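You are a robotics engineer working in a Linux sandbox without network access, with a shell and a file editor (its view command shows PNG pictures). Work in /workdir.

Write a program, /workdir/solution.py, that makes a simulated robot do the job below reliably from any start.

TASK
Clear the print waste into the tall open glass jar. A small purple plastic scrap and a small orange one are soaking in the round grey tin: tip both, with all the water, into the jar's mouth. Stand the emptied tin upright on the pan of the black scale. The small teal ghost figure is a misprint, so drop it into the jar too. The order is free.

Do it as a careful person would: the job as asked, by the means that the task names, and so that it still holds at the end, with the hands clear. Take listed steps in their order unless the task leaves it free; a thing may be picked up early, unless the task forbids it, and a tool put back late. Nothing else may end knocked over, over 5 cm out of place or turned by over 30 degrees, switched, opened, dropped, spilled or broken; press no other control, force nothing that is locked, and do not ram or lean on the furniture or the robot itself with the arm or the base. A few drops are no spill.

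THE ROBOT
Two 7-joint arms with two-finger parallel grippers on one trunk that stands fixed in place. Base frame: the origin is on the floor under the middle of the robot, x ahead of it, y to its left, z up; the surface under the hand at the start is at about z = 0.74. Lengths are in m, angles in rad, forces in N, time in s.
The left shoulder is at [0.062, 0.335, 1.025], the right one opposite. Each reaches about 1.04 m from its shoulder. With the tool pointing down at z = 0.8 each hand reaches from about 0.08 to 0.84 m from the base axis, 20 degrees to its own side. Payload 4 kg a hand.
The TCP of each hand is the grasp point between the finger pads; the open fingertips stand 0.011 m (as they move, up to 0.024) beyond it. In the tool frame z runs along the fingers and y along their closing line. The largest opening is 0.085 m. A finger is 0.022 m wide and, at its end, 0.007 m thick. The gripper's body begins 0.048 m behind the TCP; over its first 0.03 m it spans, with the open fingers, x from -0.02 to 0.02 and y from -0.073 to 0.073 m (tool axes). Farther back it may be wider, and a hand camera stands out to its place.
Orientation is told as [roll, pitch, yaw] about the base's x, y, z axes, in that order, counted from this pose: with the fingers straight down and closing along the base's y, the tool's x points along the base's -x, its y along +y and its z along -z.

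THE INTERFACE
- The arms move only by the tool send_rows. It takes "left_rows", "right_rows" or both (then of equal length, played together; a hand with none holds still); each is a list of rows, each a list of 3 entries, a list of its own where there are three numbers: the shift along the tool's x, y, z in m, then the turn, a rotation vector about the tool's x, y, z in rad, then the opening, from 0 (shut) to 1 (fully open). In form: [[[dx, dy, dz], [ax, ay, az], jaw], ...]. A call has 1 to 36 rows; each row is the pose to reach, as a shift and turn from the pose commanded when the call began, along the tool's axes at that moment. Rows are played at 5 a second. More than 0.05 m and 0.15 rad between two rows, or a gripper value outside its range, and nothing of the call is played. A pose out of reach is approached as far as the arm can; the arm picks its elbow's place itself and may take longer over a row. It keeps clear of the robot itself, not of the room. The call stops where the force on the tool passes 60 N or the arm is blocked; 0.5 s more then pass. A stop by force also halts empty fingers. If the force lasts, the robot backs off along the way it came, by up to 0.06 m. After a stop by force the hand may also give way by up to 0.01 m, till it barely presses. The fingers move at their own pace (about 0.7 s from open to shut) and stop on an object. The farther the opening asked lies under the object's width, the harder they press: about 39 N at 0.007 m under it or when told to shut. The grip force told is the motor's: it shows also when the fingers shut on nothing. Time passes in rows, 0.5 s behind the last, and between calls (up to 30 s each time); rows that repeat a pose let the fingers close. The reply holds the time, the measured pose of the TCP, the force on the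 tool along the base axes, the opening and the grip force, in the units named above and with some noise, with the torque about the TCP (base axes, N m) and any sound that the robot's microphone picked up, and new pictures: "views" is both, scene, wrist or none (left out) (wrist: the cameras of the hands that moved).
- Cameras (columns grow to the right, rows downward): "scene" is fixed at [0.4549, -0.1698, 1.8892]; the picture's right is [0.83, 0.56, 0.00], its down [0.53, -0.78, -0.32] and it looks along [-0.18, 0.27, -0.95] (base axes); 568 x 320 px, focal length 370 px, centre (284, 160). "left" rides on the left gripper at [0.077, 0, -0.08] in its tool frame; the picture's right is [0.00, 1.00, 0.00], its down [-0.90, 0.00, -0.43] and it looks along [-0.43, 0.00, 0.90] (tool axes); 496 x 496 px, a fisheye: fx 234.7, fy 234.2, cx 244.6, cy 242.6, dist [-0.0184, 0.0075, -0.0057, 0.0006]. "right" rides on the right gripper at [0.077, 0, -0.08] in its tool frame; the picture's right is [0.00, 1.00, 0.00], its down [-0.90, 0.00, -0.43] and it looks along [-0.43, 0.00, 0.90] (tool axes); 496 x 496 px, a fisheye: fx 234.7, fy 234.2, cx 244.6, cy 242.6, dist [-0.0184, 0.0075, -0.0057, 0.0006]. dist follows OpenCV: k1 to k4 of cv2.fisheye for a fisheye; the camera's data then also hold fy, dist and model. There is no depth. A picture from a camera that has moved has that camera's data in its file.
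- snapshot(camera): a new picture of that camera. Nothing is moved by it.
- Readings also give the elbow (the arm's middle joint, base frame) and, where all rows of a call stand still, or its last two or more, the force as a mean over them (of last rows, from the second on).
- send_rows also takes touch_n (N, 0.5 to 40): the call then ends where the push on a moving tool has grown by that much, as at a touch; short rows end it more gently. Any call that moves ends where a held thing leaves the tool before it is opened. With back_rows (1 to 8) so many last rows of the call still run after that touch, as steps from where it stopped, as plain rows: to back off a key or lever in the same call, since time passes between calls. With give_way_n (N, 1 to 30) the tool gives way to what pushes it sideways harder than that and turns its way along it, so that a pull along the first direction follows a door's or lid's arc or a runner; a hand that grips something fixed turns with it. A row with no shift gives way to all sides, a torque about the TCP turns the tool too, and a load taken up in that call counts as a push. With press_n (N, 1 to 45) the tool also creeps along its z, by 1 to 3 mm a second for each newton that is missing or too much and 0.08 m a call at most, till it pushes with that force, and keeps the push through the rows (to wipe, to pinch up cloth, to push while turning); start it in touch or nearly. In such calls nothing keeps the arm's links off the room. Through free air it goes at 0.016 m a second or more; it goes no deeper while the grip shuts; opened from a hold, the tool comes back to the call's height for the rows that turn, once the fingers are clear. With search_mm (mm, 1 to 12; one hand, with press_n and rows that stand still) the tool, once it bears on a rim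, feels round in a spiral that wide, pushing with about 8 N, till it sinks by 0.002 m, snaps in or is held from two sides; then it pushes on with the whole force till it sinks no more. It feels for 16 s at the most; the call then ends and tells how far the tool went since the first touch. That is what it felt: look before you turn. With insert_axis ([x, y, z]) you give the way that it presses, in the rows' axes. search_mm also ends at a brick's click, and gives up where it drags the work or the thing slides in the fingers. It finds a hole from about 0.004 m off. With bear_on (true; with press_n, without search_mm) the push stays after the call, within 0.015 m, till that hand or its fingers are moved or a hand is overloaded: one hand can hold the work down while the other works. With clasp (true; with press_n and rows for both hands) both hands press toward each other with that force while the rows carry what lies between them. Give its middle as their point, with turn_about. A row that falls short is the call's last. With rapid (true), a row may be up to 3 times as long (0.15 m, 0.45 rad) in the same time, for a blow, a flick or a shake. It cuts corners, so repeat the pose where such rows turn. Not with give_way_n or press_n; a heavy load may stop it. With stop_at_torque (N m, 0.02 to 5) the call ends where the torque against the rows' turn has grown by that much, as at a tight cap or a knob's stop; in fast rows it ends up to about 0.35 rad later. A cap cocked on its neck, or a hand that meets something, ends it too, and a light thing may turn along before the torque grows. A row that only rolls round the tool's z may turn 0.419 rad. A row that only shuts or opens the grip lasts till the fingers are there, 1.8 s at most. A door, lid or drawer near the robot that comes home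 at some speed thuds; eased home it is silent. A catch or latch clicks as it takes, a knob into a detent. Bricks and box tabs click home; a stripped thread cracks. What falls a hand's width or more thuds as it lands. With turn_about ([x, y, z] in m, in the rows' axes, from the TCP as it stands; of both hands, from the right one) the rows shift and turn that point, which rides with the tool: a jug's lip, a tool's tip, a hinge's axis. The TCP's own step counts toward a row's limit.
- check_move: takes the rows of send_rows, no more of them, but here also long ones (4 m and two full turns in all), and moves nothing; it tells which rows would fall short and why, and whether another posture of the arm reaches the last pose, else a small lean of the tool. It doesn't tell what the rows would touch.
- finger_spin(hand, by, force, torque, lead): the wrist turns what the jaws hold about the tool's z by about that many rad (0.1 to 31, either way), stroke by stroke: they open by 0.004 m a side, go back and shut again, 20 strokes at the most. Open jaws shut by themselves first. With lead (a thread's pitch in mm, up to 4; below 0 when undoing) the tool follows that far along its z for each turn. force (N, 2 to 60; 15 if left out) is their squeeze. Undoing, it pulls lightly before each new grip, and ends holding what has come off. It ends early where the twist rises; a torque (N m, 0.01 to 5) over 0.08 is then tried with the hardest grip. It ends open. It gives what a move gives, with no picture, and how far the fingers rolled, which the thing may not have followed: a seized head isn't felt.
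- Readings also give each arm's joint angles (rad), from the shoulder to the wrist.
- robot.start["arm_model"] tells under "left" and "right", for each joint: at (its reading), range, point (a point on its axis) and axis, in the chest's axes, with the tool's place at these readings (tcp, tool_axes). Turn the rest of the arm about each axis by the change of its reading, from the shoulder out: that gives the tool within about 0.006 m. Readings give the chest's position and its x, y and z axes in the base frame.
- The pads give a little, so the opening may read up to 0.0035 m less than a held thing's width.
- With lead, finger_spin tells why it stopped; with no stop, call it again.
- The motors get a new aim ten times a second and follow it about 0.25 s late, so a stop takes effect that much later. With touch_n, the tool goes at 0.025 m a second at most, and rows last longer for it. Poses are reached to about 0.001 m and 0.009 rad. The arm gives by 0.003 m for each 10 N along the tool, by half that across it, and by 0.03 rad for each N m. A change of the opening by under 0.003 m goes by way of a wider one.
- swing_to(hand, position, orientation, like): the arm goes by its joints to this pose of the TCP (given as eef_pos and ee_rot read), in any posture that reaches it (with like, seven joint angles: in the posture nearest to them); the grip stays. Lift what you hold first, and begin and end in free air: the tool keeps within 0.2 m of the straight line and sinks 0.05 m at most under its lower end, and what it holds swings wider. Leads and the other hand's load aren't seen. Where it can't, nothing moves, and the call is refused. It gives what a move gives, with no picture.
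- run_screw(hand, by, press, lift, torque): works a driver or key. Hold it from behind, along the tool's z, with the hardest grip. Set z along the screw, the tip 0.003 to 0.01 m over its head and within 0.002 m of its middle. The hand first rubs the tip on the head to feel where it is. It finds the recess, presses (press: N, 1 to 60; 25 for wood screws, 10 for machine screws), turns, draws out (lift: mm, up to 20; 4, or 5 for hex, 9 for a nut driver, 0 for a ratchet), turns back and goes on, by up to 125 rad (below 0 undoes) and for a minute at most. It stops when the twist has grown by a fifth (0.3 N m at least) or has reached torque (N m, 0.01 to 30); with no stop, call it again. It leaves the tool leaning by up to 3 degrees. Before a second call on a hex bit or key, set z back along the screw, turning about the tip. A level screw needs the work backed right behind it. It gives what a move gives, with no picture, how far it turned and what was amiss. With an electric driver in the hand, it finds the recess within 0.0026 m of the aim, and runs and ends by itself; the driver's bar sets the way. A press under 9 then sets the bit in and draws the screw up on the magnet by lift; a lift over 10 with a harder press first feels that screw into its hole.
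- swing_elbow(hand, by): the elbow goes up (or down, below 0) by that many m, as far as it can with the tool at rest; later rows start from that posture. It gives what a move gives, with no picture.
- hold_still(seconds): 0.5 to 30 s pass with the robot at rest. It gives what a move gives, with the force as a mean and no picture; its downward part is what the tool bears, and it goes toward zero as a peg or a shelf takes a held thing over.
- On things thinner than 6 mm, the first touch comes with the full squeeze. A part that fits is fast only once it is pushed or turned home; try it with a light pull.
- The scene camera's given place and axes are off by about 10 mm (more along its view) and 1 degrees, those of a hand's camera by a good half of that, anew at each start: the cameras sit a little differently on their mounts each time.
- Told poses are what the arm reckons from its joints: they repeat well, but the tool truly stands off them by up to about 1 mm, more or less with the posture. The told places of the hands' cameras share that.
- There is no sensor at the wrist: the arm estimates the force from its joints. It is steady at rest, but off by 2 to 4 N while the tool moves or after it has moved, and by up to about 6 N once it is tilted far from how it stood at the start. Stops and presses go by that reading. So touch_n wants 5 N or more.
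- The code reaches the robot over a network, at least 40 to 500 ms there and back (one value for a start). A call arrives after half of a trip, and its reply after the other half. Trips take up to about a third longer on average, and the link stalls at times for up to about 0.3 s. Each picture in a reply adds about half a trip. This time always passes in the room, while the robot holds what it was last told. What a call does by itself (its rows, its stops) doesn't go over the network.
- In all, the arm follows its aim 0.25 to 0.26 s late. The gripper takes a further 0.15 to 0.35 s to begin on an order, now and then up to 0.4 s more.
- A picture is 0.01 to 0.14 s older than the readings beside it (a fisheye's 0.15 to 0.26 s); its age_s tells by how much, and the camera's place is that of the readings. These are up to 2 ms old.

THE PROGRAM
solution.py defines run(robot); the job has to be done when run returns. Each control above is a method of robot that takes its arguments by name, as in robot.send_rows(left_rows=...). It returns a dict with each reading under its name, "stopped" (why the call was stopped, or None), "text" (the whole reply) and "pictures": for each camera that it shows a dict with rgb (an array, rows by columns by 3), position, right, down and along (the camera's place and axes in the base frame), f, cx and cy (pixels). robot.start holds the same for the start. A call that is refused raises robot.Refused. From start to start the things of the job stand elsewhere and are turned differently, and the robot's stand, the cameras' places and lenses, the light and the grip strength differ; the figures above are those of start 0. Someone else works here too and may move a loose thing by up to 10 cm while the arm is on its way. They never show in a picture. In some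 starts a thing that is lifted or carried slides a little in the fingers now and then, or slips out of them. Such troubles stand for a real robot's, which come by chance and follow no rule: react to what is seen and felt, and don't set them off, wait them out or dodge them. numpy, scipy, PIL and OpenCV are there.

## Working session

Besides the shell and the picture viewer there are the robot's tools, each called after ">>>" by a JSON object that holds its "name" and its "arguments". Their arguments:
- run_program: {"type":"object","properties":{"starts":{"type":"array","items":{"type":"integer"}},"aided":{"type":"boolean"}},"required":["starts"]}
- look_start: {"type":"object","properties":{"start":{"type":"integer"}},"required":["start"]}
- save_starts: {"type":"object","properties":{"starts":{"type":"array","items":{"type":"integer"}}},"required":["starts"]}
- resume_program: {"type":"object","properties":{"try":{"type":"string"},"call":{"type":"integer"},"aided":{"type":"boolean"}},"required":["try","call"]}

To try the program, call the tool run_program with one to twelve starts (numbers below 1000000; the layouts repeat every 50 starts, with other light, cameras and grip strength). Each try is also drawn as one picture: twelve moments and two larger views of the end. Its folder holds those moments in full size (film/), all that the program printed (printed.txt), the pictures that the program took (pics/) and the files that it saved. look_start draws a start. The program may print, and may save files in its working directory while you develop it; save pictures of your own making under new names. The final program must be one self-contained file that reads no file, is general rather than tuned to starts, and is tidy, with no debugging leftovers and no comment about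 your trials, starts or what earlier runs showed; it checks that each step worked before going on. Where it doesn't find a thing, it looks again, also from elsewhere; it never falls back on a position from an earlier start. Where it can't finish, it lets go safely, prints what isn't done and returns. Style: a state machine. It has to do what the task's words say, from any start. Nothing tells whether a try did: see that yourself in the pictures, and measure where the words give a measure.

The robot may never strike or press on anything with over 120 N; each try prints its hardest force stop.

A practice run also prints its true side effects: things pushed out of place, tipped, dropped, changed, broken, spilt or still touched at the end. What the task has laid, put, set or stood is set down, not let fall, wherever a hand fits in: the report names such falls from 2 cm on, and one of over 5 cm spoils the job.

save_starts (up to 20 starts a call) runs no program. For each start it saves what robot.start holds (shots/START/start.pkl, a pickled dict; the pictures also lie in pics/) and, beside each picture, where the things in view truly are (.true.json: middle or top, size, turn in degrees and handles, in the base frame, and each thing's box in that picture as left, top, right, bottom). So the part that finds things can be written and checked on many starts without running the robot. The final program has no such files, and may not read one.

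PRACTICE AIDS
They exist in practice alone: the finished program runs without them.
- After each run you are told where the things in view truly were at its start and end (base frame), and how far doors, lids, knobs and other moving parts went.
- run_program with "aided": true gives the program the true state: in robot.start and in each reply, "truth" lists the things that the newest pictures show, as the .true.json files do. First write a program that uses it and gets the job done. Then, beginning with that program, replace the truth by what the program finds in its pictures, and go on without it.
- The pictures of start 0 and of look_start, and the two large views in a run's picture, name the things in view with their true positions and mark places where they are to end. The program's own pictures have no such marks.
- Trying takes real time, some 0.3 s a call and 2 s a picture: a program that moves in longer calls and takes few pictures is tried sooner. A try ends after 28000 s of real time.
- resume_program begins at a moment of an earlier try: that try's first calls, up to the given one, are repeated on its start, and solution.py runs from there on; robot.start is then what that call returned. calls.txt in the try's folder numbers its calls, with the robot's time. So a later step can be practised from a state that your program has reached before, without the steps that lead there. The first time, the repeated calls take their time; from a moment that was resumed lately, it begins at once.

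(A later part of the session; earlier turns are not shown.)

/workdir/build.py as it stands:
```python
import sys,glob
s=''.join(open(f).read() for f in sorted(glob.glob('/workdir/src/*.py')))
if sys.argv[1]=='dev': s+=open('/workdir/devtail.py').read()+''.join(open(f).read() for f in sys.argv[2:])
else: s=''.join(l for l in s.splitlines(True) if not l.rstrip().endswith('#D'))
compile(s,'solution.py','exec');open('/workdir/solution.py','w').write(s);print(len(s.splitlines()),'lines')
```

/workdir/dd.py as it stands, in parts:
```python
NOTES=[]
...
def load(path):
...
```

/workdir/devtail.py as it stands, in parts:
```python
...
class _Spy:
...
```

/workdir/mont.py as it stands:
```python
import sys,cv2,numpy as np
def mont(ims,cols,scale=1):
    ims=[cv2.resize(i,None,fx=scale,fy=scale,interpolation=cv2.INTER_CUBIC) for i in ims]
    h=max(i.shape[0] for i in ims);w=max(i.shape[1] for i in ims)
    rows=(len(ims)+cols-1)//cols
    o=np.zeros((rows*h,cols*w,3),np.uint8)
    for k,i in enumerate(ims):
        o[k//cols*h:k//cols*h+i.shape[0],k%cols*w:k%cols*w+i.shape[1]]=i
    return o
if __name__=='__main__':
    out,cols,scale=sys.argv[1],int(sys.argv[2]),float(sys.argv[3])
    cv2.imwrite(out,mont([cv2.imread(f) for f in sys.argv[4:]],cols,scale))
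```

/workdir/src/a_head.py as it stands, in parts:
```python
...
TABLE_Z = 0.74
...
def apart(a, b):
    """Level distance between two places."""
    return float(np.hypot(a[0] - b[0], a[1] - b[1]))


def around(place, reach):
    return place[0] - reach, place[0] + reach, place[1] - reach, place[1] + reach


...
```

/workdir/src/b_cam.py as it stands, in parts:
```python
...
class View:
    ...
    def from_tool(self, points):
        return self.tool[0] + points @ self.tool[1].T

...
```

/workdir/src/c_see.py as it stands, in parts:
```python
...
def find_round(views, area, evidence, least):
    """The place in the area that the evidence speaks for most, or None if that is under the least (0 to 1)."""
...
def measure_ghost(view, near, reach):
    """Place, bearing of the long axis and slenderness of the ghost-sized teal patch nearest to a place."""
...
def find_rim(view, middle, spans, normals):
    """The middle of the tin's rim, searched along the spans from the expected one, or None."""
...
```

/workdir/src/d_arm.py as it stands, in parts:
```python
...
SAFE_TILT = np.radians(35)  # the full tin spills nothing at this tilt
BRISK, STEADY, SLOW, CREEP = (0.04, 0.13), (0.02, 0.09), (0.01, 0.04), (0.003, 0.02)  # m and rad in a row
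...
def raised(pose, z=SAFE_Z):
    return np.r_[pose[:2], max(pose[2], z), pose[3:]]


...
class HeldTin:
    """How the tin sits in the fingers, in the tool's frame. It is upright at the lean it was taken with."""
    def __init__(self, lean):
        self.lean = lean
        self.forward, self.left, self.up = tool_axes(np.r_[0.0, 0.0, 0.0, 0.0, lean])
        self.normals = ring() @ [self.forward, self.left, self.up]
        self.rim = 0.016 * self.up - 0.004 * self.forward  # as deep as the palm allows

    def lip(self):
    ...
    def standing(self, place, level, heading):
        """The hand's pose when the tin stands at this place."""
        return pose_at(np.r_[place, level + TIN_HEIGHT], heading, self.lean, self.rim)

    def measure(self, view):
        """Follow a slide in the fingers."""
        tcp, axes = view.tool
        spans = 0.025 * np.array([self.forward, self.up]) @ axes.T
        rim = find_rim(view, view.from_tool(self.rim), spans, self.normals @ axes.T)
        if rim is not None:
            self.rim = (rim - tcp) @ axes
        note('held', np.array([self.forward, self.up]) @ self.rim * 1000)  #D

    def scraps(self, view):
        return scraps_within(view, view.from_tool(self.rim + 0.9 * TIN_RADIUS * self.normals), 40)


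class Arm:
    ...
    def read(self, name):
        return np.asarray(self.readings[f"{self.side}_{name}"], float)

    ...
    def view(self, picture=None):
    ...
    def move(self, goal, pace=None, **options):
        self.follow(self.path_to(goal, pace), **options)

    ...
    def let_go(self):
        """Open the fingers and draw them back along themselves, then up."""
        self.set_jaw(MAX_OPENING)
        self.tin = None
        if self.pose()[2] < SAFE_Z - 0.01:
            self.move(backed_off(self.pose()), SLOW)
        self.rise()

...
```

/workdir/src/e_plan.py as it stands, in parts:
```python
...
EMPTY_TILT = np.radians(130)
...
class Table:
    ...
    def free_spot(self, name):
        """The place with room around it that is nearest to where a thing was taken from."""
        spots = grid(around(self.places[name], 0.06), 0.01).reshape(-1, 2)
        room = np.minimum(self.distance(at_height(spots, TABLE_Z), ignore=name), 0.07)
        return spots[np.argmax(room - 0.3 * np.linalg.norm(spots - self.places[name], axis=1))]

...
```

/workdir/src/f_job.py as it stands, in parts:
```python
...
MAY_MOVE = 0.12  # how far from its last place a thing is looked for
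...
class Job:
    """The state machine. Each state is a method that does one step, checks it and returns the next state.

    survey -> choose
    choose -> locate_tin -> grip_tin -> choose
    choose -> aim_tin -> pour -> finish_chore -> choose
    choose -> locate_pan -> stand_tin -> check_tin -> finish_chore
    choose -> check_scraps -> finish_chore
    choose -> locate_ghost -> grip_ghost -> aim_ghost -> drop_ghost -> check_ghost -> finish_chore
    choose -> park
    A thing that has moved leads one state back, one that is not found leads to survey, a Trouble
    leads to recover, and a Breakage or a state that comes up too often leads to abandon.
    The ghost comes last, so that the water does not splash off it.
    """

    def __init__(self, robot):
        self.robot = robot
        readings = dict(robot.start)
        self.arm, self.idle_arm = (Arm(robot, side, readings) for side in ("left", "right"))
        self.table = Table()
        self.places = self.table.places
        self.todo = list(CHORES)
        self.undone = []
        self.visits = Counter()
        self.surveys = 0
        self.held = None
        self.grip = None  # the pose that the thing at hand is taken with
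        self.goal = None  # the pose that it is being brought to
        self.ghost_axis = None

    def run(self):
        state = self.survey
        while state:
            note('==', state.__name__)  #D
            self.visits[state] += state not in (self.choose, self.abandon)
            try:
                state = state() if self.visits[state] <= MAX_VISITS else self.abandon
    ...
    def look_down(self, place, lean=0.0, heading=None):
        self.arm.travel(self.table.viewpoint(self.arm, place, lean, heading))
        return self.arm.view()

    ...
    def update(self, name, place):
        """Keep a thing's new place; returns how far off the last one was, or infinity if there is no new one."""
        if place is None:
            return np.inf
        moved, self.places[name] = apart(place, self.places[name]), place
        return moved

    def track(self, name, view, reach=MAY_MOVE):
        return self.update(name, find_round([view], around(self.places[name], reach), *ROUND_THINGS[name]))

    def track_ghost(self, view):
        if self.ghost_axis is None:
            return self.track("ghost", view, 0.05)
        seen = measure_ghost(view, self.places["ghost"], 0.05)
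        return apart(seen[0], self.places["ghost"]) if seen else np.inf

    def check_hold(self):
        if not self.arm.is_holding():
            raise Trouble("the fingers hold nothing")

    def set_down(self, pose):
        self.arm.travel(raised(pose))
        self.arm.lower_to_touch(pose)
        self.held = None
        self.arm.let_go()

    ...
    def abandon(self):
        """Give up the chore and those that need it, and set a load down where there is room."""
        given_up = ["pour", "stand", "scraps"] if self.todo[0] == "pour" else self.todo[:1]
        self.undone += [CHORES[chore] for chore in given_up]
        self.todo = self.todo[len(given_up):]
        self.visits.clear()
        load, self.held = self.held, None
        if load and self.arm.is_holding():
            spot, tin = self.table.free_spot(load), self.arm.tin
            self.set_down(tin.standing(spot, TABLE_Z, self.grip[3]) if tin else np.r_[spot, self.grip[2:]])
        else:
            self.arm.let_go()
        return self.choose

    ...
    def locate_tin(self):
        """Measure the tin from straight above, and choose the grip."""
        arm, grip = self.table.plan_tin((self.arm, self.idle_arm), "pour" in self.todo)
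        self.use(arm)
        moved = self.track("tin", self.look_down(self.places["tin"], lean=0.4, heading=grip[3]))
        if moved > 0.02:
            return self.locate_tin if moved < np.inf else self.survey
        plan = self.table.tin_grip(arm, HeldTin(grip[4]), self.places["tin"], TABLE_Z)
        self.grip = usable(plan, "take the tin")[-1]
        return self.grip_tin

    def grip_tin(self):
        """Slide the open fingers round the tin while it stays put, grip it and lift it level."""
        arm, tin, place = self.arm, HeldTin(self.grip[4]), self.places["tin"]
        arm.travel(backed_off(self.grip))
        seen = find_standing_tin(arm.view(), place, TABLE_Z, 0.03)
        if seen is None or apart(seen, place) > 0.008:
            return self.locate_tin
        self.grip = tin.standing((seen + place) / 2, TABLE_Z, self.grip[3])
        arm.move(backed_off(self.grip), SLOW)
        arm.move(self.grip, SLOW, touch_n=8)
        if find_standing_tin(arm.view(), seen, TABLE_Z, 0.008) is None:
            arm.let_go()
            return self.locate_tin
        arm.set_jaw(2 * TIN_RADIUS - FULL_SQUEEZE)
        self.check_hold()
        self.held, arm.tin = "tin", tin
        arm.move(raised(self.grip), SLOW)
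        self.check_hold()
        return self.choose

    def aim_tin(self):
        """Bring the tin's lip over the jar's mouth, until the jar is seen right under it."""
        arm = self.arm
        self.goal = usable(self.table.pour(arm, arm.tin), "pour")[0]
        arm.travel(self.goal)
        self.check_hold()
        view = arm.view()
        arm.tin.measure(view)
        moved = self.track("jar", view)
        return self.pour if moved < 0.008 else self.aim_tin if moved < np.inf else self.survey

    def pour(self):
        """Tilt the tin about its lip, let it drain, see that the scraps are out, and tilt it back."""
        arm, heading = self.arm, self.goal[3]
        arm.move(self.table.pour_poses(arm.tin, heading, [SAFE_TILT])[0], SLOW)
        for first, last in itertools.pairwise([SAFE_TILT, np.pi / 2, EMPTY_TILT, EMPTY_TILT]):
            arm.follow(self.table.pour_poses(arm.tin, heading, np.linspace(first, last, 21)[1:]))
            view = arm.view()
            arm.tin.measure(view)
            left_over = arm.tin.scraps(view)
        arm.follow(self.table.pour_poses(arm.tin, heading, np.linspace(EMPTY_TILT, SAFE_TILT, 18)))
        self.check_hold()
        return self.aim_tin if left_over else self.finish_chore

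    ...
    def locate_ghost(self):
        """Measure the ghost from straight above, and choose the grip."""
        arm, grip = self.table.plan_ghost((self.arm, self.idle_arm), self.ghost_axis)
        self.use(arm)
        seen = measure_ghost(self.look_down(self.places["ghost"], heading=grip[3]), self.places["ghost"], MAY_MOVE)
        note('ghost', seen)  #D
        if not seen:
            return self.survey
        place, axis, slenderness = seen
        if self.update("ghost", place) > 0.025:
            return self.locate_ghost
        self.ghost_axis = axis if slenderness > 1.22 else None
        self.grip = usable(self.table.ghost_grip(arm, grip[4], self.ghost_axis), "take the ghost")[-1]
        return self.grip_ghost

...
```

```bash
cd /workdir && grep -H -o 'MOVED \(jar\|pan\).*' runs/*/log.txt | head; cat > t17.py <<'E'
from dd import *
np.set_printoptions(precision=1,suppress=True)
n=0;ok=0;E=[]
for p in sorted(glob.glob('runs/00[89]*')+glob.glob('runs/01[0-5]*')):
    try: D=load(p)
    except Exception as e: continue
    for d in D:
        if d['tag'] in('locate_tin','locate_ghost') and 'jar' in d['truth']:
            T=np.array(d['truth']['jar']['centre'][:2]);NOTES.clear()
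            r=find_round([d['v']],around(T+[0.03,-0.04],0.12),jar_evidence,0.35);n+=1
            _,_,pl,s,_,nx=NOTES[-1]
            e=apart(pl,T)*1000;E.append((e,s,nx))
            if e>6 or s<0.38 or nx>0.3: print(p,d['tag'],round(e,1),round(s,2),round(nx,2),round(apart(d['v'].place,T),2))
print(n,np.percentile(E,[50,90,100],axis=0).tolist())
E
python3 t17.py
```

```text
runs/016_start20/log.txt:MOVED jar [0.486 0.134 0.822] t0
runs/016_start20/log.txt:MOVED jar [0.486 0.136 0.822] t0
runs/008_start1 locate_ghost 179.6 0.01 0.0 0.53
runs/008_start1 locate_tin 0.5 0.33 0.1 0.25
runs/008_start13 locate_ghost 86.6 0.1 0.07 0.46
runs/008_start13 locate_tin 64.8 0.05 0.01 0.25
runs/008_start15 locate_ghost 1.1 0.38 0.16 0.23
runs/008_start15 locate_tin 7.4 0.56 0.25 0.2
runs/008_start2 locate_ghost 94.2 0.03 0.03 0.45
runs/008_start2 locate_tin 3.5 0.36 0.1 0.26
runs/008_start3 locate_ghost 123.6 0.08 0.06 0.58
runs/008_start3 locate_tin 183.0 0.08 0.06 0.24
runs/008_start30 locate_ghost 153.8 0.1 0.09 0.45
runs/008_start31 locate_tin 3.5 0.34 0.0 0.19
runs/008_start4 locate_ghost 4.0 0.34 0.0 0.4
runs/008_start4 locate_ghost 153.5 0.14 0.07 0.43
runs/008_start5 locate_ghost 3.8 0.16 0.13 0.45
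runs/008_start5 locate_tin 2.9 0.31 0.13 0.18
runs/008_start50 locate_ghost 5.7 0.23 0.13 0.43
runs/008_start7 locate_ghost 3.2 0.15 0.14 0.4
runs/009_start10 locate_ghost 4.5 0.09 0.01 0.39
runs/009_start12 locate_tin 132.6 0.06 0.06 0.21
runs/009_start12 locate_ghost 9.6 0.47 0.08 0.31
runs/009_start14 locate_tin 125.5 0.13 0.05 0.25
runs/009_start14 locate_ghost 54.0 0.16 0.12 0.47
runs/009_start16 locate_ghost 46.2 0.22 0.16 0.31
runs/009_start17 locate_tin 5.1 0.14 0.07 0.25
runs/009_start17 locate_ghost 192.8 0.03 0.03 0.44
runs/009_start18 locate_tin 2.0 0.24 0.09 0.23
runs/009_start18 locate_ghost 11.0 0.21 0.03 0.28
runs/009_start18 locate_ghost 3.6 0.29 0.03 0.28
runs/009_start6 locate_ghost 97.3 0.29 0.17 0.25
runs/011_start10 locate_tin 61.1 0.23 0.19 0.17
runs/011_start10 locate_tin 74.1 0.23 0.15 0.17
runs/011_start10 locate_tin 3.2 0.24 0.03 0.17
runs/011_start10 locate_ghost 77.8 0.12 0.08 0.37
runs/011_start19 locate_ghost 118.5 0.09 0.09 0.41
runs/011_start19 locate_ghost 70.5 0.11 0.07 0.41
runs/011_start19 locate_ghost 69.3 0.1 0.08 0.48
runs/011_start20 locate_tin 1.6 0.35 0.07 0.18
runs/011_start20 locate_ghost 169.1 0.02 0.0 0.37
runs/011_start21 locate_tin 2.9 0.36 0.14 0.18
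runs/011_start22 locate_ghost 100.5 0.05 0.05 0.31
runs/011_start23 locate_tin 4.3 0.19 0.09 0.22
runs/011_start23 locate_ghost 190.4 0.0 0.0 0.51
runs/011_start24 locate_tin 3.4 0.38 0.04 0.22
runs/011_start24 locate_ghost 138.7 0.05 0.0 0.58
runs/011_start25 locate_ghost 130.6 0.07 0.06 0.42
runs/011_start26 locate_tin 3.0 0.27 0.07 0.22
runs/011_start26 locate_ghost 53.8 0.06 0.04 0.39
runs/011_start27 locate_ghost 135.6 0.1 0.06 0.36
79 [[3.605551275464054, 0.33046833413417437, 0.0737957460172836], [136.21470353972754, 0.700789322856648, 0.17163650399716593], [192.8017116106598, 0.7718190813137369, 0.26625813599675896]]
```

```bash
cd /workdir && python3 ev.py 008 009 010 011 | grep -o '^[0-9]*_start[0-9]*\|>[a-z]* [^>]*{[^}]*}' | tr '\n' ' ' | sed 's/ 0\([01][0-9]_\)/\n0\1/g' | cut -c1-260
```

```text
008_start1 >grgh {ghost [0.292 -0.371 0.769] t0} {ghost [0.292 -0.373 0.769] t0}
008_start2
008_start3
008_start4 >grgh g75 g76 g@[-2,-2,-2]12N {ghost [0.447 -0.362 0.756] t98}
008_start5
008_start7
008_start11
008_start13
008_start15
008_start30
008_start31
008_start50
009_start6
009_start9
009_start10 >aigh !! 154s r send_ [0.451 -0.044 0.974 -0.074 -0.001] q[0.5 0.5 -0.2 1.5 0.1 1.2 -0.8] o0.0384 g1 stopped {ghost [7.296 -15.95 -59.971] t1}
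009_start12
009_start14
009_start16 >grgh {ghost [0.344 -0.193 0.769] t0}
009_start17
009_start18 >grgh {ghost [0.398 -0.074 0.769] t0} {ghost [0.412 -0.071 0.769] t0}
010_start8
010_start14
010_start17
011_start10 >grti t@[-10,-1,3]41N {tin [0.426 -0.099 0.765] t0} >grti {tin [0.412 -0.102 0.765] t0} >grgh g71 g74 g@[-4,0,-2]15N !! 311s r send_ [0.43 -0.304 0.767 2.442 0.] q[0. 0.6 -0. 2.1 0.1 0.4 2.3] o0.0336 g0 stopped in row 3 {ghost [7.297 -15.951 -59.97
011_start19 >grgh {ghost [0.457 -0.362 0.769] t0} {ghost [0.456 -0.368 0.769] t0}
011_start20
011_start21
011_start22
011_start23
011_start24
011_start25
011_start26
011_start27 
```

```bash
cd /workdir && python3 - <<'E'
def sub(f,a,b):
    s=open(f).read();assert s.count(a)==1,(f,a,s.count(a));open(f,'w').write(s.replace(a,b))
f='src/d_arm.py'
sub(f,'''        self.rim = 0.016 * self.up - 0.004 * self.forward  # as deep as the palm allows
''','''        self.rim = self.rim_as_taken = 0.016 * self.up - 0.004 * self.forward  # as deep as the palm allows
''')
sub(f,'''        """Follow a slide in the fingers."""
        tcp, axes = view.tool
        spans = 0.025 * np.array([self.forward, self.up]) @ axes.T
        rim = find_rim(view, view.from_tool(self.rim), spans, self.normals @ axes.T)
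''','''        """Follow a slide in the fingers, as far as their tips."""
        tcp, axes = view.tool
        spans = np.array([0.025 * axes[:, 0], 0.04 * axes[:, 2]])
        rim = find_rim(view, view.from_tool(self.rim_as_taken + [0, 0, 0.02]), spans, self.normals @ axes.T)
''')
sub(f,'''    def scraps(self, view):
''','''    def is_at_fingertips(self):
        return self.rim[2] > self.rim_as_taken[2] + 0.02

    def scraps(self, view):
''')
f='src/f_job.py'
sub(f,'''    choose -> locate_tin -> grip_tin -> choose
    choose -> aim_tin -> pour -> finish_chore -> choose
''','''    choose -> locate_tin -> grip_tin -> choose
    choose -> aim_tin -> pour -> finish_chore -> choose
    grip_tin or aim_tin -> put_back_tin -> choose
''')
sub(f,'''    def track_ghost(self, view):
''','''    def notice_jar(self, view):
        """Keep the jar's place up to date where a view of something else shows it clearly."""
        self.update("jar", find_round([view], around(self.places["jar"], MAY_MOVE), jar_evidence, 0.42))

    def track_ghost(self, view):
''')
sub(f,'''        self.held = None
        self.arm.let_go()

    # ---- general states
''','''        self.held = None
        self.arm.let_go()

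    def put_back(self, load):
        """Set the load down on the table, near where it was taken from."""
        spot, tin = self.table.free_spot(load), self.arm.tin
        self.places[load] = spot
        self.set_down(tin.standing(spot, TABLE_Z, self.grip[3]) if tin else np.r_[spot, self.grip[2:]])

    # ---- general states
''')
sub(f,'''            spot, tin = self.table.free_spot(load), self.arm.tin
            self.set_down(tin.standing(spot, TABLE_Z, self.grip[3]) if tin else np.r_[spot, self.grip[2:]])
        else:
''','''            self.put_back(load)
        else:
''')
sub(f,'''        moved = self.track("tin", self.look_down(self.places["tin"], lean=0.4, heading=grip[3]))
''','''        view = self.look_down(self.places["tin"], lean=0.4, heading=grip[3])
        self.notice_jar(view)
        moved = self.track("tin", view)
''')
sub(f,'''        arm.move(raised(self.grip), SLOW)
        self.check_hold()
        return self.choose
''','''        arm.move(raised(self.grip), SLOW)
        self.check_hold()
        tin.measure(arm.view())
        return self.put_back_tin if tin.is_at_fingertips() else self.choose

    def put_back_tin(self):
        """The tin has slid too far to be poured safely: set it down, to take it anew."""
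        self.put_back("tin")
        return self.choose
''')
sub(f,'''        arm.tin.measure(view)
        moved = self.track("jar", view)
''','''        arm.tin.measure(view)
        if arm.tin.is_at_fingertips():
            return self.put_back_tin
        moved = self.track("jar", view)
''')
sub(f,'''        """Tilt the tin about its lip, let it drain, see that the scraps are out, and tilt it back."""''',
'''        """Tilt the tin about its lip, let the water run out and settle, tip out the scraps, and tilt it back."""''')
sub(f,'[SAFE_TILT, np.pi / 2, EMPTY_TILT, EMPTY_TILT]','[SAFE_TILT, np.pi / 2, np.pi / 2, EMPTY_TILT, EMPTY_TILT]')
sub(f,'''        seen = measure_ghost(self.look_down(self.places["ghost"], heading=grip[3]), self.places["ghost"], MAY_MOVE)
''','''        view = self.look_down(self.places["ghost"], heading=grip[3])
        self.notice_jar(view)
        seen = measure_ghost(view, self.places["ghost"], MAY_MOVE)
''')
E
cat exp3.py; grep -n 'places\|calib' runs/016_start21/log.txt | head; sed -n 50,60p runs/016_start21/calls.txt | cut -c1-200; grep -n 'plan tin' runs/016_start21/log.txt | head -12
```

```text
def run(robot):
    spy=_Spy(robot);J=Job(spy);G=J.run.__func__.__globals__
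    jar=tuple(np.round(_T['jar']['centre'][:2],3))
    def force_lean(lean):
        def plan(arms,axis):
            P=[(min(J.table.ghost_grip(a,lean,axis)[0],J.table.ghost_drop(a,lean)[0]),(a,J.table.ghost_grip(a,lean,axis)[1][-1])) for a in arms]
            return usable(max(P,key=lambda p:p[0]),'x')
        J.table.plan_ghost=plan
    def offset(**kw):
        sv=J.survey
        def survey():
            r=sv()
            if J.surveys==1:
                for k,v in kw.items(): J.places[k]=J.places[k]+v
            return r
        J.survey=survey
    if jar==(0.409,0.107):
        G['MAX_VISITS']=2;tr=J.track
        J.track=lambda n,*a:np.inf if n=='jar' else tr(n,*a)
    elif jar==(0.49,0.122): force_lean(0.5);offset(jar=(-0.06,0.06),tin=(-0.03,-0.09),pan=(-0.04,0.05))
    else: force_lean(-0.5);offset(jar=(0.06,0.03),tin=(0.08,-0.05),ghost=(-0.07,-0.07),pan=(0.03,-0.08))
    try: J.run()
    finally: pickle.dump(_DATA, open('data.pkl', 'wb'))
17:calib 705 602 [  5.249   2.465   8.1    -4.027 -16.477   3.51    4.451   4.853   7.424   7.96   -8.593   3.271]
22:places ghost=[ 0.472 -0.132] pan=[0.718 0.248] jar=[0.468 0.174] tin=[0.431 0.001] 14324
75:places ghost=[ 0.472 -0.132] pan=[0.718 0.252] jar=[0.467 0.174] tin=[0.467 0.026] 14143
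50 139.3 s send_rows
51 139.3 s snapshot
52 141.8 s send_rows
53 144.8 s send_rows
54 148.0 s send_rows
55 148.0 s snapshot
56 149.8 s send_rows
57 154.3 s send_rows
58 154.4 s snapshot
59 159.2 s send_rows
60 159.2 s snapshot
25:plan tin right [5.411 0.785] [ 1.077  0.087 -0.681]
26:plan tin right [5.76  0.611] [ 1.15   0.519 -0.666]
27:plan tin left [4.363 0.785] [1.086 0.924 1.071]
28:plan tin left [4.189 0.611] [1.115 0.906 0.842]
34:plan tin left [0.698 0.785] [0.93  0.945 1.047]
35:plan tin left [4.014 0.611] [1.097 0.927 0.824]
36:plan tin right [2.269 0.785] [ 1.042  0.088 -0.665]
37:plan tin right [2.094 0.611] [ 1.113  0.489 -0.639]
78:plan tin right [6.109 0.785] [0.919 0.773 0.348]
79:plan tin right [0.    0.611] [1.043 0.548 0.53 ]
80:plan tin left [0.873 0.785] [0.938 0.957 1.048]
81:plan tin left [0.524 0.611] [1.011 0.99  0.84 ]
```

```bash
cd /workdir && cat > exp7.py <<'E'
def run(robot):
    spy=_Spy(robot);J=Job(spy);sv=J.survey
    def survey():
        if J.surveys: return sv()
        J.surveys=1
        m=np.array([5.249,2.465,8.1,-4.027,-16.477,3.51,4.451,4.853,7.424,7.96,-8.593,3.271])/1000
        J.arm.mount,J.idle_arm.mount=m[:6],m[6:]
        J.places.update(ghost=np.array([0.472,-0.132]),pan=np.array([0.718,0.252]),jar=np.array([0.467,0.174]),tin=np.array([0.467,0.026]))
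        J.held='tin';J.arm.tin=HeldTin(np.radians(45));J.arm.jaw=0.0;J.grip=J.arm.tin.standing(J.places['tin'],TABLE_Z,0.873)
        return J.choose
    J.survey=survey
    try: J.run()
    finally: pickle.dump(_DATA, open('data.pkl', 'wb'))
E
python3 build.py dev exp7.py
```

```text
1225 lines
```

>>> {"name": "resume_program", "arguments": {"try": "016_start21", "call": 56, "aided": true}}

```text
start 21: the program ran to its end; ended at 387 s after 120 calls; force stops 0; side effects: something was spilt; picture: runs/024_start21/film.png
truly, at the start (base frame, m): broken-off print support middle [0.43, 0.0, 0.759], turned -90.0 degrees; glass storage jar middle [0.466, 0.173, 0.822], turned -77.0 degrees; scrap tin middle [0.43, 0.0, 0.765], turned -90.0 degrees; postal scale pan top [0.718, 0.25, 0.758], turned -90.0 degrees; small ghost figurine middle [0.474, -0.133, 0.769], turned -148.0 degrees
truly, at the end (base frame, m): glass storage jar middle [0.466, 0.173, 0.822], turned -77.0 degrees; scrap tin middle [0.719, 0.246, 0.783], turned -98.0 degrees; postal scale pan top [0.718, 0.25, 0.758], turned -90.0 degrees; small ghost figurine middle [0.476, 0.165, 0.761], turned 46.0 degrees; right dust flap of the large white mailer box middle [0.637, 0.573, 0.844], turned to 125.0 degrees (shut 0.0, open 200.0); lid middle [0.44, 0.37, 0.753], turned -90.0 degrees
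truly, parts that move: postal scale tare button slides from 0 (shut) to 2 (open) mm: -0 at the start, -0 to -0 on the way, -0 at the end; power key of the postal scale slides from 0 (shut) to 2 (open) mm: -0 at the start, -0 to -0 on the way, -0 at the end; power key of the label printer slides from 0 (shut) to 2 (open) mm: -0 at the start, -0 to -0 on the way, -0 at the end; right dust flap of the brown mailer box turns from 0 (shut) to 200 (open) degrees: 96 at the start, 96 to 96 on the way, 96 at the end; tuck of the brown mailer box turns from 0 (shut) to 90 (open) degrees: 78 at the start, 78 to 78 on the way, 78 at the end; lid of the brown mailer box turns from 0 (shut) to 205 (open) degrees: 104 at the start, 104 to 104 on the way, 104 at the end; left dust flap of the brown mailer box turns from 0 (shut) to 200 (open) degrees: 100 at the start, 100 to 100 on the way, 100 at the end; key of the turntable slides from 0 (shut) to 2 (open) mm: -0 at the start, -0 to -0 on the way, -0 at the end
aim_ghost: the held thing slipped out of the fingers
Done.
```

```bash
cd /workdir && python3 ev.py 024; grep -n -A32 '== put_back_tin' runs/024_start21/log.txt | cut -c1-170 | head -24; grep -n -B6 -A3 'TROUBLE' runs/024_start21/log.txt | cut -c1-250
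```

```text
024_start21 >su >aiti >pubati {tin [0.463 0.021 0.927] t26} {tin [0.462 0.022 0.797] t26} {tin [0.463 0.024 0.777] t19} touch3.65 {tin [0.454 0.018 0.765] t0} >loti j71 t49 >grti t@[-9,-1,3]21N >aiti rim61 j73 >po ~29t0 ~29t0 >lopa ~29t0 pan68 >stti touch0.80 >chti >chsc {ghost [0.649 0.137 0.769] t0} 143 133 >logh {ghost [0.474 -0.133 0.769] t0} j52 >grgh g73 g73 g@[-4,-1,-2]9N >aigh {ghost [0.649 0.137 0.769] t0} !!TROUBLE the held thing slipped out of the fingers >re >chgh j84 j53 ~29t0 j71 ~29t0 j75 >su {ghost [0.791 0.135 0.769] t0} {ghost [0.649 0.137 0.769] t0} {ghost [0.538 0.039 0.756] t96} G.99 pan56 j56 >logh {ghost [0.649 0.137 0.769] t0} j69 >grgh >aigh j69 >drgh ~29t0 ~29t0 >chgh ~29t0 ~29t0 j76 >pa {ghost [0.476 0.165 0.761] t97}
8:== put_back_tin
9-  153s l send_ [0.458 0.014 0.971 0.881 0.789] q[ 1.5  0.8  0.7  1.4  0.3  1.3 -1.9] o0.0688 g23   MOVED tin [0.463 0.021 0.927] t26
10-  155s l send_ [0.457 0.014 0.841 0.873 0.789] q[ 1.5  1.   0.7  1.5  0.2  1.  -2. ] o0.0688 g24   MOVED tin [0.462 0.022 0.797] t26
11-  158s l send_ [0.456 0.014 0.821 0.875 0.791] q[ 1.5  1.   0.7  1.5  0.2  1.  -2. ] o0.0688 g24 stopped in row 12 (left hand): the force on the tool changed by as muc
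12-touch 3.652 [ 0.2  2.8 -0.2]
13-  160s l send_ [0.456 0.014 0.821 0.874 0.782] q[ 1.4  1.   0.7  1.5  0.2  1.  -2. ] o0.0851 g0   MOVED tin [0.454 0.018 0.765] t0
14-  162s l send_ [ 0.424 -0.025  0.872  0.874  0.782] q[ 1.5  1.   0.7  1.4  0.2  1.2 -2. ] o0.0851 g0  
15-  164s l send_ [ 0.425 -0.024  0.974  0.875  0.78 ] q[ 1.5  0.8  0.7  1.3  0.3  1.4 -1.9] o0.0851 g0  
16-== choose
17-== locate_tin
18-plan tin left [0.873 0.785] [1.065 1.16  1.007]
19-plan tin left [0.698 0.611] [1.129 1.15  0.839]
20-plan tin right [2.094 0.785] [1.095 0.924 0.308]
21-plan tin right [1.92  0.611] [1.142 0.608 0.467]
22-  166s l send_ [ 0.441 -0.005  0.974  0.872  0.405] q[ 1.3  0.6  0.6  1.4  0.1  1.3 -1.7] o0.0851 g0  
23-  pic 1
24-jar_evidence 1 [0.47  0.172] 0.710 next 0.067
25-tin_evidence 1 [0.455 0.019] 0.496 next 0.110
26-== grip_tin
27-  168s l send_ [ 0.425 -0.016  0.974  0.871  0.787] q[ 1.5  0.8  0.7  1.3  0.3  1.4 -1.9] o0.0851 g0  
28-  169s l send_ [ 0.426 -0.016  0.823  0.874  0.784] q[ 1.5  1.   0.6  1.4  0.2  1.1 -2. ] o0.0851 g0  
29-  pic 2
30-rim [0.456 0.018 0.79 ] 0.855
31-  171s l send_ [ 0.426 -0.016  0.824  0.874  0.782] q[ 1.5  1.   0.6  1.4  0.2  1.1 -2. ] o0.0851 g0  
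130-  262s l send_ [ 0.478 -0.132  0.767  0.697  0.003] q[ 1.   1.   0.4  1.1 -0.3  1.  -1.3] o0.0405 g0   ghost@[-4  0 -2] t0
131-  264s l send_ [ 0.478 -0.132  0.767  0.697  0.003] q[ 1.   1.   0.4  1.1 -0.3  1.  -1.3] o0.0405 g4   ghost@[-4 -1 -2] t0
132-  265s l send_ [ 0.478 -0.132  0.767  0.697  0.003] q[ 1.   1.   0.4  1.1 -0.3  1.  -1.3] o0.0405 g9   ghost@[-4 -1 -2] t0
133-  266s l send_ [ 0.478 -0.132  0.767  0.697  0.003] q[ 1.   1.   0.4  1.1 -0.3  1.  -1.3] o0.0405 g12   ghost@[-4 -1 -2] t0
134-== aim_ghost
135-  270s l send_ [ 0.5    0.007  0.93   0.925 -0.002] q[ 0.9  0.7  0.4  1.3 -0.3  1.2 -1.3] o0.0389 g0 stopped in row 17 (left hand): the held thing left the tool; the commanded pose is now the measured one  MOVED ghost [0.649 0.137 0.769] t0
136:TROUBLE the held thing slipped out of the fingers
137-== recover
138-  271s l send_ [ 0.498  0.006  0.927  0.92  -0.003] q[ 0.9  0.7  0.4  1.3 -0.3  1.2 -1.3] o0.0357 g0  
139-  273s l send_ [ 0.498  0.006  0.927  0.92  -0.003] q[ 0.9  0.7  0.4  1.3 -0.3  1.2 -1.3] o0.0851 g0  
```

```bash
cd /workdir && python3 build.py dev
```

```text
1212 lines
```

>>> {"name": "run_program", "arguments": {"starts": [28,29,32,33,34,60,71,54], "aided": true}}

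```text
start 28: the program ran to its end; ended at 194 s after 80 calls; force stops 0; side effects: none; picture: runs/025_start28/film.png
truly, at the start (base frame, m): broken-off print support middle [0.43, -0.05, 0.759], turned -90.0 degrees; glass storage jar middle [0.485, 0.114, 0.822], turned 19.0 degrees; scrap tin middle [0.43, -0.05, 0.765], turned -90.0 degrees; postal scale pan top [0.718, 0.2, 0.758], turned -90.0 degrees; small ghost figurine middle [0.448, -0.304, 0.769], turned 168.0 degrees
truly, at the end (base frame, m): glass storage jar middle [0.485, 0.114, 0.822], turned 19.0 degrees; scrap tin middle [0.715, 0.203, 0.783], turned -160.0 degrees; postal scale pan top [0.718, 0.2, 0.758], turned -90.0 degrees; small ghost figurine middle [0.506, 0.105, 0.761], turned -5.0 degrees; heart box lid middle [0.371, 0.831, 0.786], turned -90.0 degrees; tuck of the large white mailer box middle [0.578, 0.7, 0.806], turned to 86.0 degrees (shut 0.0, open 90.0); right dust flap of the large white mailer box middle [0.637, 0.523, 0.844], turned to 125.0 degrees (shut 0.0, open 200.0)
truly, parts that move: right dust flap of the brown mailer box turns from 0 (shut) to 200 (open) degrees: 96 at the start, 96 to 96 on the way, 96 at the end; tuck of the brown mailer box turns from 0 (shut) to 90 (open) degrees: 78 at the start, 78 to 78 on the way, 78 at the end; postal scale tare button slides from 0 (shut) to 2 (open) mm: -0 at the start, -0 to -0 on the way, -0 at the end; power key of the postal scale slides from 0 (shut) to 2 (open) mm: -0 at the start, -0 to -0 on the way, -0 at the end; lid of the brown mailer box turns from 0 (shut) to 205 (open) degrees: 104 at the start, 104 to 104 on the way, 104 at the end; right dust flap of the large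 white mailer box turns from 0 (shut) to 200 (open) degrees: 125 at the start, 125 to 125 on the way, 125 at the end; tuck of the large white mailer box turns from 0 (shut) to 90 (open) degrees: 86 at the start, 86 to 86 on the way, 86 at the end; lid of the large white mailer box turns from 0 (shut) to 205 (open) degrees: 192.4 at the start, 192.4 to 192.4 on the way, 192.4 at the end
Done.

start 29: the program ran to its end; ended at 198 s after 79 calls; force stops 0; side effects: none; picture: runs/025_start29/film.png
truly, at the start (base frame, m): broken-off print support middle [0.38, -0.05, 0.759], turned -90.0 degrees; glass storage jar middle [0.45, 0.145, 0.822], turned 22.0 degrees; scrap tin middle [0.38, -0.05, 0.765], turned -90.0 degrees; postal scale pan top [0.668, 0.2, 0.758], turned -90.0 degrees; small ghost figurine middle [0.321, -0.255, 0.769], turned -159.0 degrees
truly, at the end (base frame, m): glass storage jar middle [0.45, 0.145, 0.822], turned 22.0 degrees; scrap tin middle [0.669, 0.199, 0.783], turned 110.0 degrees; postal scale pan top [0.668, 0.2, 0.758], turned -90.0 degrees; small ghost figurine middle [0.45, 0.138, 0.761], turned -36.0 degrees; right dust flap of the large white mailer box middle [0.587, 0.523, 0.844], turned to 125.0 degrees (shut 0.0, open 200.0); tuck of the large white mailer box middle [0.528, 0.7, 0.806], turned to 86.0 degrees (shut 0.0, open 90.0); lid of the large white mailer box middle [0.573, 0.66, 0.817], turned to 192.4 degrees (shut 0.0, open 205.0); heart box lid middle [0.321, 0.831, 0.786], turned -90.0 degrees; heart box middle [0.321, 0.831, 0.761], turned -90.0 degrees
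truly, parts that move: right dust flap of the brown mailer box turns from 0 (shut) to 200 (open) degrees: 96 at the start, 96 to 96 on the way, 96 at the end; tuck of the brown mailer box turns from 0 (shut) to 90 (open) degrees: 78 at the start, 78 to 78 on the way, 78 at the end; postal scale tare button slides from 0 (shut) to 2 (open) mm: -0 at the start, -0 to -0 on the way, -0 at the end; power key of the postal scale slides from 0 (shut) to 2 (open) mm: -0 at the start, -0 to -0 on the way, -0 at the end; lid of the brown mailer box turns from 0 (shut) to 205 (open) degrees: 104 at the start, 104 to 104 on the way, 104 at the end; right dust flap of the large white mailer box turns from 0 (shut) to 200 (open) degrees: 125 at the start, 125 to 125 on the way, 125 at the end; tuck of the large white mailer box turns from 0 (shut) to 90 (open) degrees: 86 at the start, 86 to 86 on the way, 86 at the end; lid of the large white mailer box turns from 0 (shut) to 205 (open) degrees: 192.4 at the start, 192.4 to 192.4 on the way, 192.4 at the end
Done.

start 32: the program ran to its end; ended at 200 s after 86 calls; force stops 0; side effects: none; picture: runs/025_start32/film.png
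truly, at the start (base frame, m): broken-off print support middle [0.43, -0.1, 0.759], turned -90.0 degrees; glass storage jar middle [0.401, 0.074, 0.822], turned 9.0 degrees; scrap tin middle [0.43, -0.1, 0.765], turned -90.0 degrees; postal scale pan top [0.718, 0.15, 0.758], turned -90.0 degrees; small ghost figurine middle [0.369, -0.358, 0.769], turned -57.0 degrees
truly, at the end (base frame, m): broken-off print support middle [0.376, 0.096, 0.75], turned -143.0 degrees; glass storage jar middle [0.401, 0.074, 0.822], turned 9.0 degrees; scrap tin middle [0.719, 0.153, 0.783], turned 137.0 degrees; postal scale pan top [0.718, 0.15, 0.758], turned -90.0 degrees; small ghost figurine middle [0.397, 0.07, 0.761], turned -30.0 degrees; heart box lid middle [0.371, 0.781, 0.786], turned -90.0 degrees; heart box middle [0.371, 0.781, 0.761], turned -90.0 degrees; tuck of the large white mailer box middle [0.578, 0.65, 0.806], turned to 86.0 degrees (shut 0.0, open 90.0); lid of the large white mailer box middle [0.622, 0.61, 0.817], turned to 192.4 degrees (shut 0.0, open 205.0)
truly, parts that move: right dust flap of the brown mailer box turns from 0 (shut) to 200 (open) degrees: 96 at the start, 96 to 96 on the way, 96 at the end; right dust flap of the large white mailer box turns from 0 (shut) to 200 (open) degrees: 125 at the start, 125 to 125 on the way, 125 at the end; tuck of the brown mailer box turns from 0 (shut) to 90 (open) degrees: 78 at the start, 78 to 78 on the way, 78 at the end; lid of the brown mailer box turns from 0 (shut) to 205 (open) degrees: 104 at the start, 104 to 104 on the way, 104 at the end; power key of the postal scale slides from 0 (shut) to 2 (open) mm: -0 at the start, -0 to -0 on the way, -0 at the end; postal scale tare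 button slides from 0 (shut) to 2 (open) mm: -0 at the start, -0 to -0 on the way, -0 at the end; tuck of the large white mailer box turns from 0 (shut) to 90 (open) degrees: 86 at the start, 86 to 86 on the way, 86 at the end; lid of the large white mailer box turns from 0 (shut) to 205 (open) degrees: 192.4 at the start, 192.4 to 192.4 on the way, 192.4 at the end
Done.

start 33: the program ran to its end; ended at 237 s after 92 calls; force stops 0; side effects: none; picture: runs/025_start33/film.png
truly, at the start (base frame, m): broken-off print support middle [0.48, 0.0, 0.759], turned -90.0 degrees; glass storage jar middle [0.472, 0.142, 0.822], turned 116.0 degrees; scrap tin middle [0.48, 0.0, 0.765], turned -90.0 degrees; postal scale pan top [0.768, 0.25, 0.758], turned -90.0 degrees; small ghost figurine middle [0.572, -0.285, 0.769], turned -46.0 degrees
truly, at the end (base frame, m): glass storage jar middle [0.472, 0.142, 0.822], turned 116.0 degrees; scrap tin middle [0.766, 0.252, 0.783], turned -160.0 degrees; postal scale pan top [0.768, 0.25, 0.758], turned -90.0 degrees; small ghost figurine middle [0.482, 0.136, 0.761], turned 70.0 degrees
truly, parts that move: right dust flap of the brown mailer box turns from 0 (shut) to 200 (open) degrees: 96 at the start, 96 to 96 on the way, 96 at the end; postal scale tare button slides from 0 (shut) to 2 (open) mm: -0 at the start, -0 to -0 on the way, -0 at the end; power key of the postal scale slides from 0 (shut) to 2 (open) mm: -0 at the start, -0 to -0 on the way, -0 at the end; key of the turntable slides from 0 (shut) to 2 (open) mm: -0 at the start, -0 to -0 on the way, -0 at the end; right dust flap of the large white mailer box turns from 0 (shut) to 200 (open) degrees: 125 at the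 start, 125 to 125 on the way, 125 at the end; lid of the brown mailer box turns from 0 (shut) to 205 (open) degrees: 104 at the start, 104 to 104 on the way, 104 at the end; tuck of the brown mailer box turns from 0 (shut) to 90 (open) degrees: 78 at the start, 78 to 78 on the way, 78 at the end; left dust flap of the brown mailer box turns from 0 (shut) to 200 (open) degrees: 100 at the start, 100 to 100 on the way, 100 at the end
Not done: the two scraps are not both seen in the jar

start 34: the program ran to its end; ended at 172 s after 77 calls; force stops 0; side effects: none; picture: runs/025_start34/film.png
truly, at the start (base frame, m): broken-off print support middle [0.43, -0.1, 0.759], turned -90.0 degrees; glass storage jar middle [0.359, 0.131, 0.822], turned -154.0 degrees; scrap tin middle [0.43, -0.1, 0.765], turned -90.0 degrees; postal scale pan top [0.718, 0.15, 0.758], turned -90.0 degrees; small ghost figurine middle [0.489, -0.23, 0.769], turned 11.0 degrees; lid middle [0.44, 0.27, 0.753], turned -90.0 degrees
truly, at the end (base frame, m): glass storage jar middle [0.359, 0.131, 0.822], turned -154.0 degrees; scrap tin middle [0.717, 0.15, 0.783], turned -30.0 degrees; postal scale pan top [0.718, 0.15, 0.758], turned -90.0 degrees; small ghost figurine middle [0.358, 0.131, 0.765], turned 99.0 degrees; heart box lid middle [0.371, 0.781, 0.786], turned -90.0 degrees; heart box middle [0.371, 0.781, 0.761], turned -90.0 degrees; tuck of the large white mailer box middle [0.578, 0.65, 0.806], turned to 86.0 degrees (shut 0.0, open 90.0); lid of the large white mailer box middle [0.622, 0.61, 0.817], turned to 192.4 degrees (shut 0.0, open 205.0); right dust flap of the large white mailer box middle [0.637, 0.473, 0.844], turned to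 125.0 degrees (shut 0.0, open 200.0)
truly, parts that move: right dust flap of the brown mailer box turns from 0 (shut) to 200 (open) degrees: 96 at the start, 96 to 96 on the way, 96 at the end; right dust flap of the large white mailer box turns from 0 (shut) to 200 (open) degrees: 125 at the start, 125 to 125 on the way, 125 at the end; tuck of the brown mailer box turns from 0 (shut) to 90 (open) degrees: 78 at the start, 78 to 78 on the way, 78 at the end; lid of the brown mailer box turns from 0 (shut) to 205 (open) degrees: 104 at the start, 104 to 104 on the way, 104 at the end; power key of the postal scale slides from 0 (shut) to 2 (open) mm: -0 at the start, -0 to -0 on the way, -0 at the end; postal scale tare button slides from 0 (shut) to 2 (open) mm: -0 at the start, -0 to -0 on the way, -0 at the end; tuck of the large white mailer box turns from 0 (shut) to 90 (open) degrees: 86 at the start, 86 to 86 on the way, 86 at the end; lid of the large white mailer box turns from 0 (shut) to 205 (open) degrees: 192.4 at the start, 192.4 to 192.4 on the way, 192.4 at the end
Done.

start 60: the program ran to its end; ended at 197 s after 81 calls; force stops 0; side effects: none; picture: runs/025_start60/film.png
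truly, at the start (base frame, m): broken-off print support middle [0.43, -0.1, 0.759], turned -90.0 degrees; glass storage jar middle [0.407, 0.07, 0.822], turned -12.0 degrees; scrap tin middle [0.43, -0.1, 0.765], turned -90.0 degrees; postal scale pan top [0.718, 0.15, 0.758], turned -90.0 degrees; small ghost figurine middle [0.433, -0.306, 0.769], turned -170.0 degrees; lid middle [0.44, 0.27, 0.753], turned -90.0 degrees
truly, at the end (base frame, m): glass storage jar middle [0.407, 0.07, 0.822], turned -12.0 degrees; scrap tin middle [0.718, 0.153, 0.783], turned 61.0 degrees; postal scale pan top [0.718, 0.15, 0.758], turned -90.0 degrees; small ghost figurine middle [0.404, 0.071, 0.765], turned 45.0 degrees; heart box lid middle [0.371, 0.781, 0.786], turned -90.0 degrees; heart box middle [0.371, 0.781, 0.761], turned -90.0 degrees; tuck of the large white mailer box middle [0.578, 0.65, 0.806], turned to 86.0 degrees (shut 0.0, open 90.0); lid of the large white mailer box middle [0.622, 0.61, 0.817], turned to 192.4 degrees (shut 0.0, open 205.0); right dust flap of the large white mailer box middle [0.637, 0.473, 0.844], turned to 125.0 degrees (shut 0.0, open 200.0)
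truly, parts that move: right dust flap of the brown mailer box turns from 0 (shut) to 200 (open) degrees: 96 at the start, 96 to 96 on the way, 96 at the end; right dust flap of the large white mailer box turns from 0 (shut) to 200 (open) degrees: 125 at the start, 125 to 125 on the way, 125 at the end; tuck of the brown mailer box turns from 0 (shut) to 90 (open) degrees: 78 at the start, 78 to 78 on the way, 78 at the end; lid of the brown mailer box turns from 0 (shut) to 205 (open) degrees: 104 at the start, 104 to 104 on the way, 104 at the end; power key of the postal scale slides from 0 (shut) to 2 (open) mm: -0 at the start, -0 to -0 on the way, -0 at the end; postal scale tare button slides from 0 (shut) to 2 (open) mm: -0 at the start, -0 to -0 on the way, -0 at the end; tuck of the large white mailer box turns from 0 (shut) to 90 (open) degrees: 86 at the start, 86 to 86 on the way, 86 at the end; lid of the large white mailer box turns from 0 (shut) to 205 (open) degrees: 192.4 at the start, 192.4 to 192.4 on the way, 192.4 at the end
Done.

start 71: the program ran to its end; ended at 189 s after 81 calls; force stops 0; side effects: none; picture: runs/025_start71/film.png
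truly, at the start (base frame, m): broken-off print support middle [0.43, 0.0, 0.759], turned -90.0 degrees; glass storage jar middle [0.466, 0.173, 0.822], turned -77.0 degrees; scrap tin middle [0.43, 0.0, 0.765], turned -90.0 degrees; postal scale pan top [0.718, 0.25, 0.758], turned -90.0 degrees; small ghost figurine middle [0.473, -0.133, 0.769], turned -148.0 degrees; lid middle [0.44, 0.37, 0.753], turned -90.0 degrees
truly, at the end (base frame, m): glass storage jar middle [0.466, 0.173, 0.822], turned -77.0 degrees; scrap tin middle [0.72, 0.254, 0.783], turned -160.0 degrees; postal scale pan top [0.718, 0.25, 0.758], turned -90.0 degrees; small ghost figurine middle [0.463, 0.175, 0.761], turned -115.0 degrees; right dust flap of the large white mailer box middle [0.637, 0.573, 0.844], turned to 125.0 degrees (shut 0.0, open 200.0); lid middle [0.44, 0.37, 0.753], turned -90.0 degrees
truly, parts that move: postal scale tare button slides from 0 (shut) to 2 (open) mm: -0 at the start, -0 to -0 on the way, -0 at the end; right dust flap of the brown mailer box turns from 0 (shut) to 200 (open) degrees: 96 at the start, 96 to 96 on the way, 96 at the end; power key of the postal scale slides from 0 (shut) to 2 (open) mm: -0 at the start, -0 to -0 on the way, -0 at the end; right dust flap of the large white mailer box turns from 0 (shut) to 200 (open) degrees: 125 at the start, 125 to 125 on the way, 125 at the end; print key of the label printer slides from 0 (shut) to 2 (open) mm: -0 at the start, -0 to -0 on the way, -0 at the end; key of the turntable slides from 0 (shut) to 2 (open) mm: -0 at the start, -0 to -0 on the way, -0 at the end; tuck of the brown mailer box turns from 0 (shut) to 90 (open) degrees: 78 at the start, 78 to 78 on the way, 78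 at the end; lid of the brown mailer box turns from 0 (shut) to 205 (open) degrees: 104 at the start, 104 to 104 on the way, 104 at the end
Done.

start 54: the program ran to its end; ended at 183 s after 79 calls; force stops 0; side effects: none; picture: runs/025_start54/film.png
truly, at the start (base frame, m): broken-off print support middle [0.38, -0.05, 0.759], turned -90.0 degrees; glass storage jar middle [0.364, 0.072, 0.822], turned 110.0 degrees; scrap tin middle [0.38, -0.05, 0.765], turned -90.0 degrees; postal scale pan top [0.668, 0.2, 0.758], turned -90.0 degrees; small ghost figurine middle [0.441, -0.321, 0.769], turned 122.0 degrees; spider charm middle [0.539, -0.195, 0.741], turned -102.0 degrees; moon charm middle [0.547, -0.147, 0.741], turned -110.0 degrees; rose charm middle [0.535, -0.095, 0.741], turned -50.0 degrees; marker pen cap middle [0.597, -0.148, 0.749], turned 4.0 degrees; lid middle [0.39, 0.32, 0.753], turned -90.0 degrees; rubber stamp middle [0.64, -0.24, 0.779], turned -90.0 degrees; bat charm middle [0.541, -0.048, 0.741], turned -80.0 degrees; marker pen middle [0.593, -0.094, 0.749], turned 4.0 degrees
truly, at the end (base frame, m): broken-off print support middle [0.348, 0.098, 0.75], turned -177.0 degrees; glass storage jar middle [0.364, 0.072, 0.822], turned 110.0 degrees; scrap tin middle [0.667, 0.203, 0.783], turned 129.0 degrees; postal scale pan top [0.668, 0.2, 0.758], turned -90.0 degrees; small ghost figurine middle [0.34, 0.065, 0.778], turned -180.0 degrees; right dust flap of the large white mailer box middle [0.587, 0.523, 0.844], turned to 125.0 degrees (shut 0.0, open 200.0); tuck of the large white mailer box middle [0.528, 0.7, 0.806], turned to 86.0 degrees (shut 0.0, open 90.0); lid of the large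 white mailer box middle [0.573, 0.66, 0.817], turned to 192.4 degrees (shut 0.0, open 205.0); heart box lid middle [0.321, 0.831, 0.786], turned -90.0 degrees; heart box middle [0.321, 0.831, 0.761], turned -90.0 degrees
truly, parts that move: power key of the postal scale slides from 0 (shut) to 2 (open) mm: -0 at the start, -0 to -0 on the way, -0 at the end; right dust flap of the brown mailer box turns from 0 (shut) to 200 (open) degrees: 96 at the start, 96 to 96 on the way, 96 at the end; tuck of the brown mailer box turns from 0 (shut) to 90 (open) degrees: 78 at the start, 78 to 78 on the way, 78 at the end; postal scale tare button slides from 0 (shut) to 2 (open) mm: -0 at the start, -0 to -0 on the way, -0 at the end; lid of the brown mailer box turns from 0 (shut) to 205 (open) degrees: 104 at the start, 104 to 104 on the way, 104 at the end; right dust flap of the large white mailer box turns from 0 (shut) to 200 (open) degrees: 125 at the start, 125 to 125 on the way, 125 at the end; tuck of the large white mailer box turns from 0 (shut) to 90 (open) degrees: 86 at the start, 86 to 86 on the way, 86 at the end; lid of the large white mailer box turns from 0 (shut) to 205 (open) degrees: 192.4 at the start, 192.4 to 192.4 on the way, 192.4 at the end
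Done.
```

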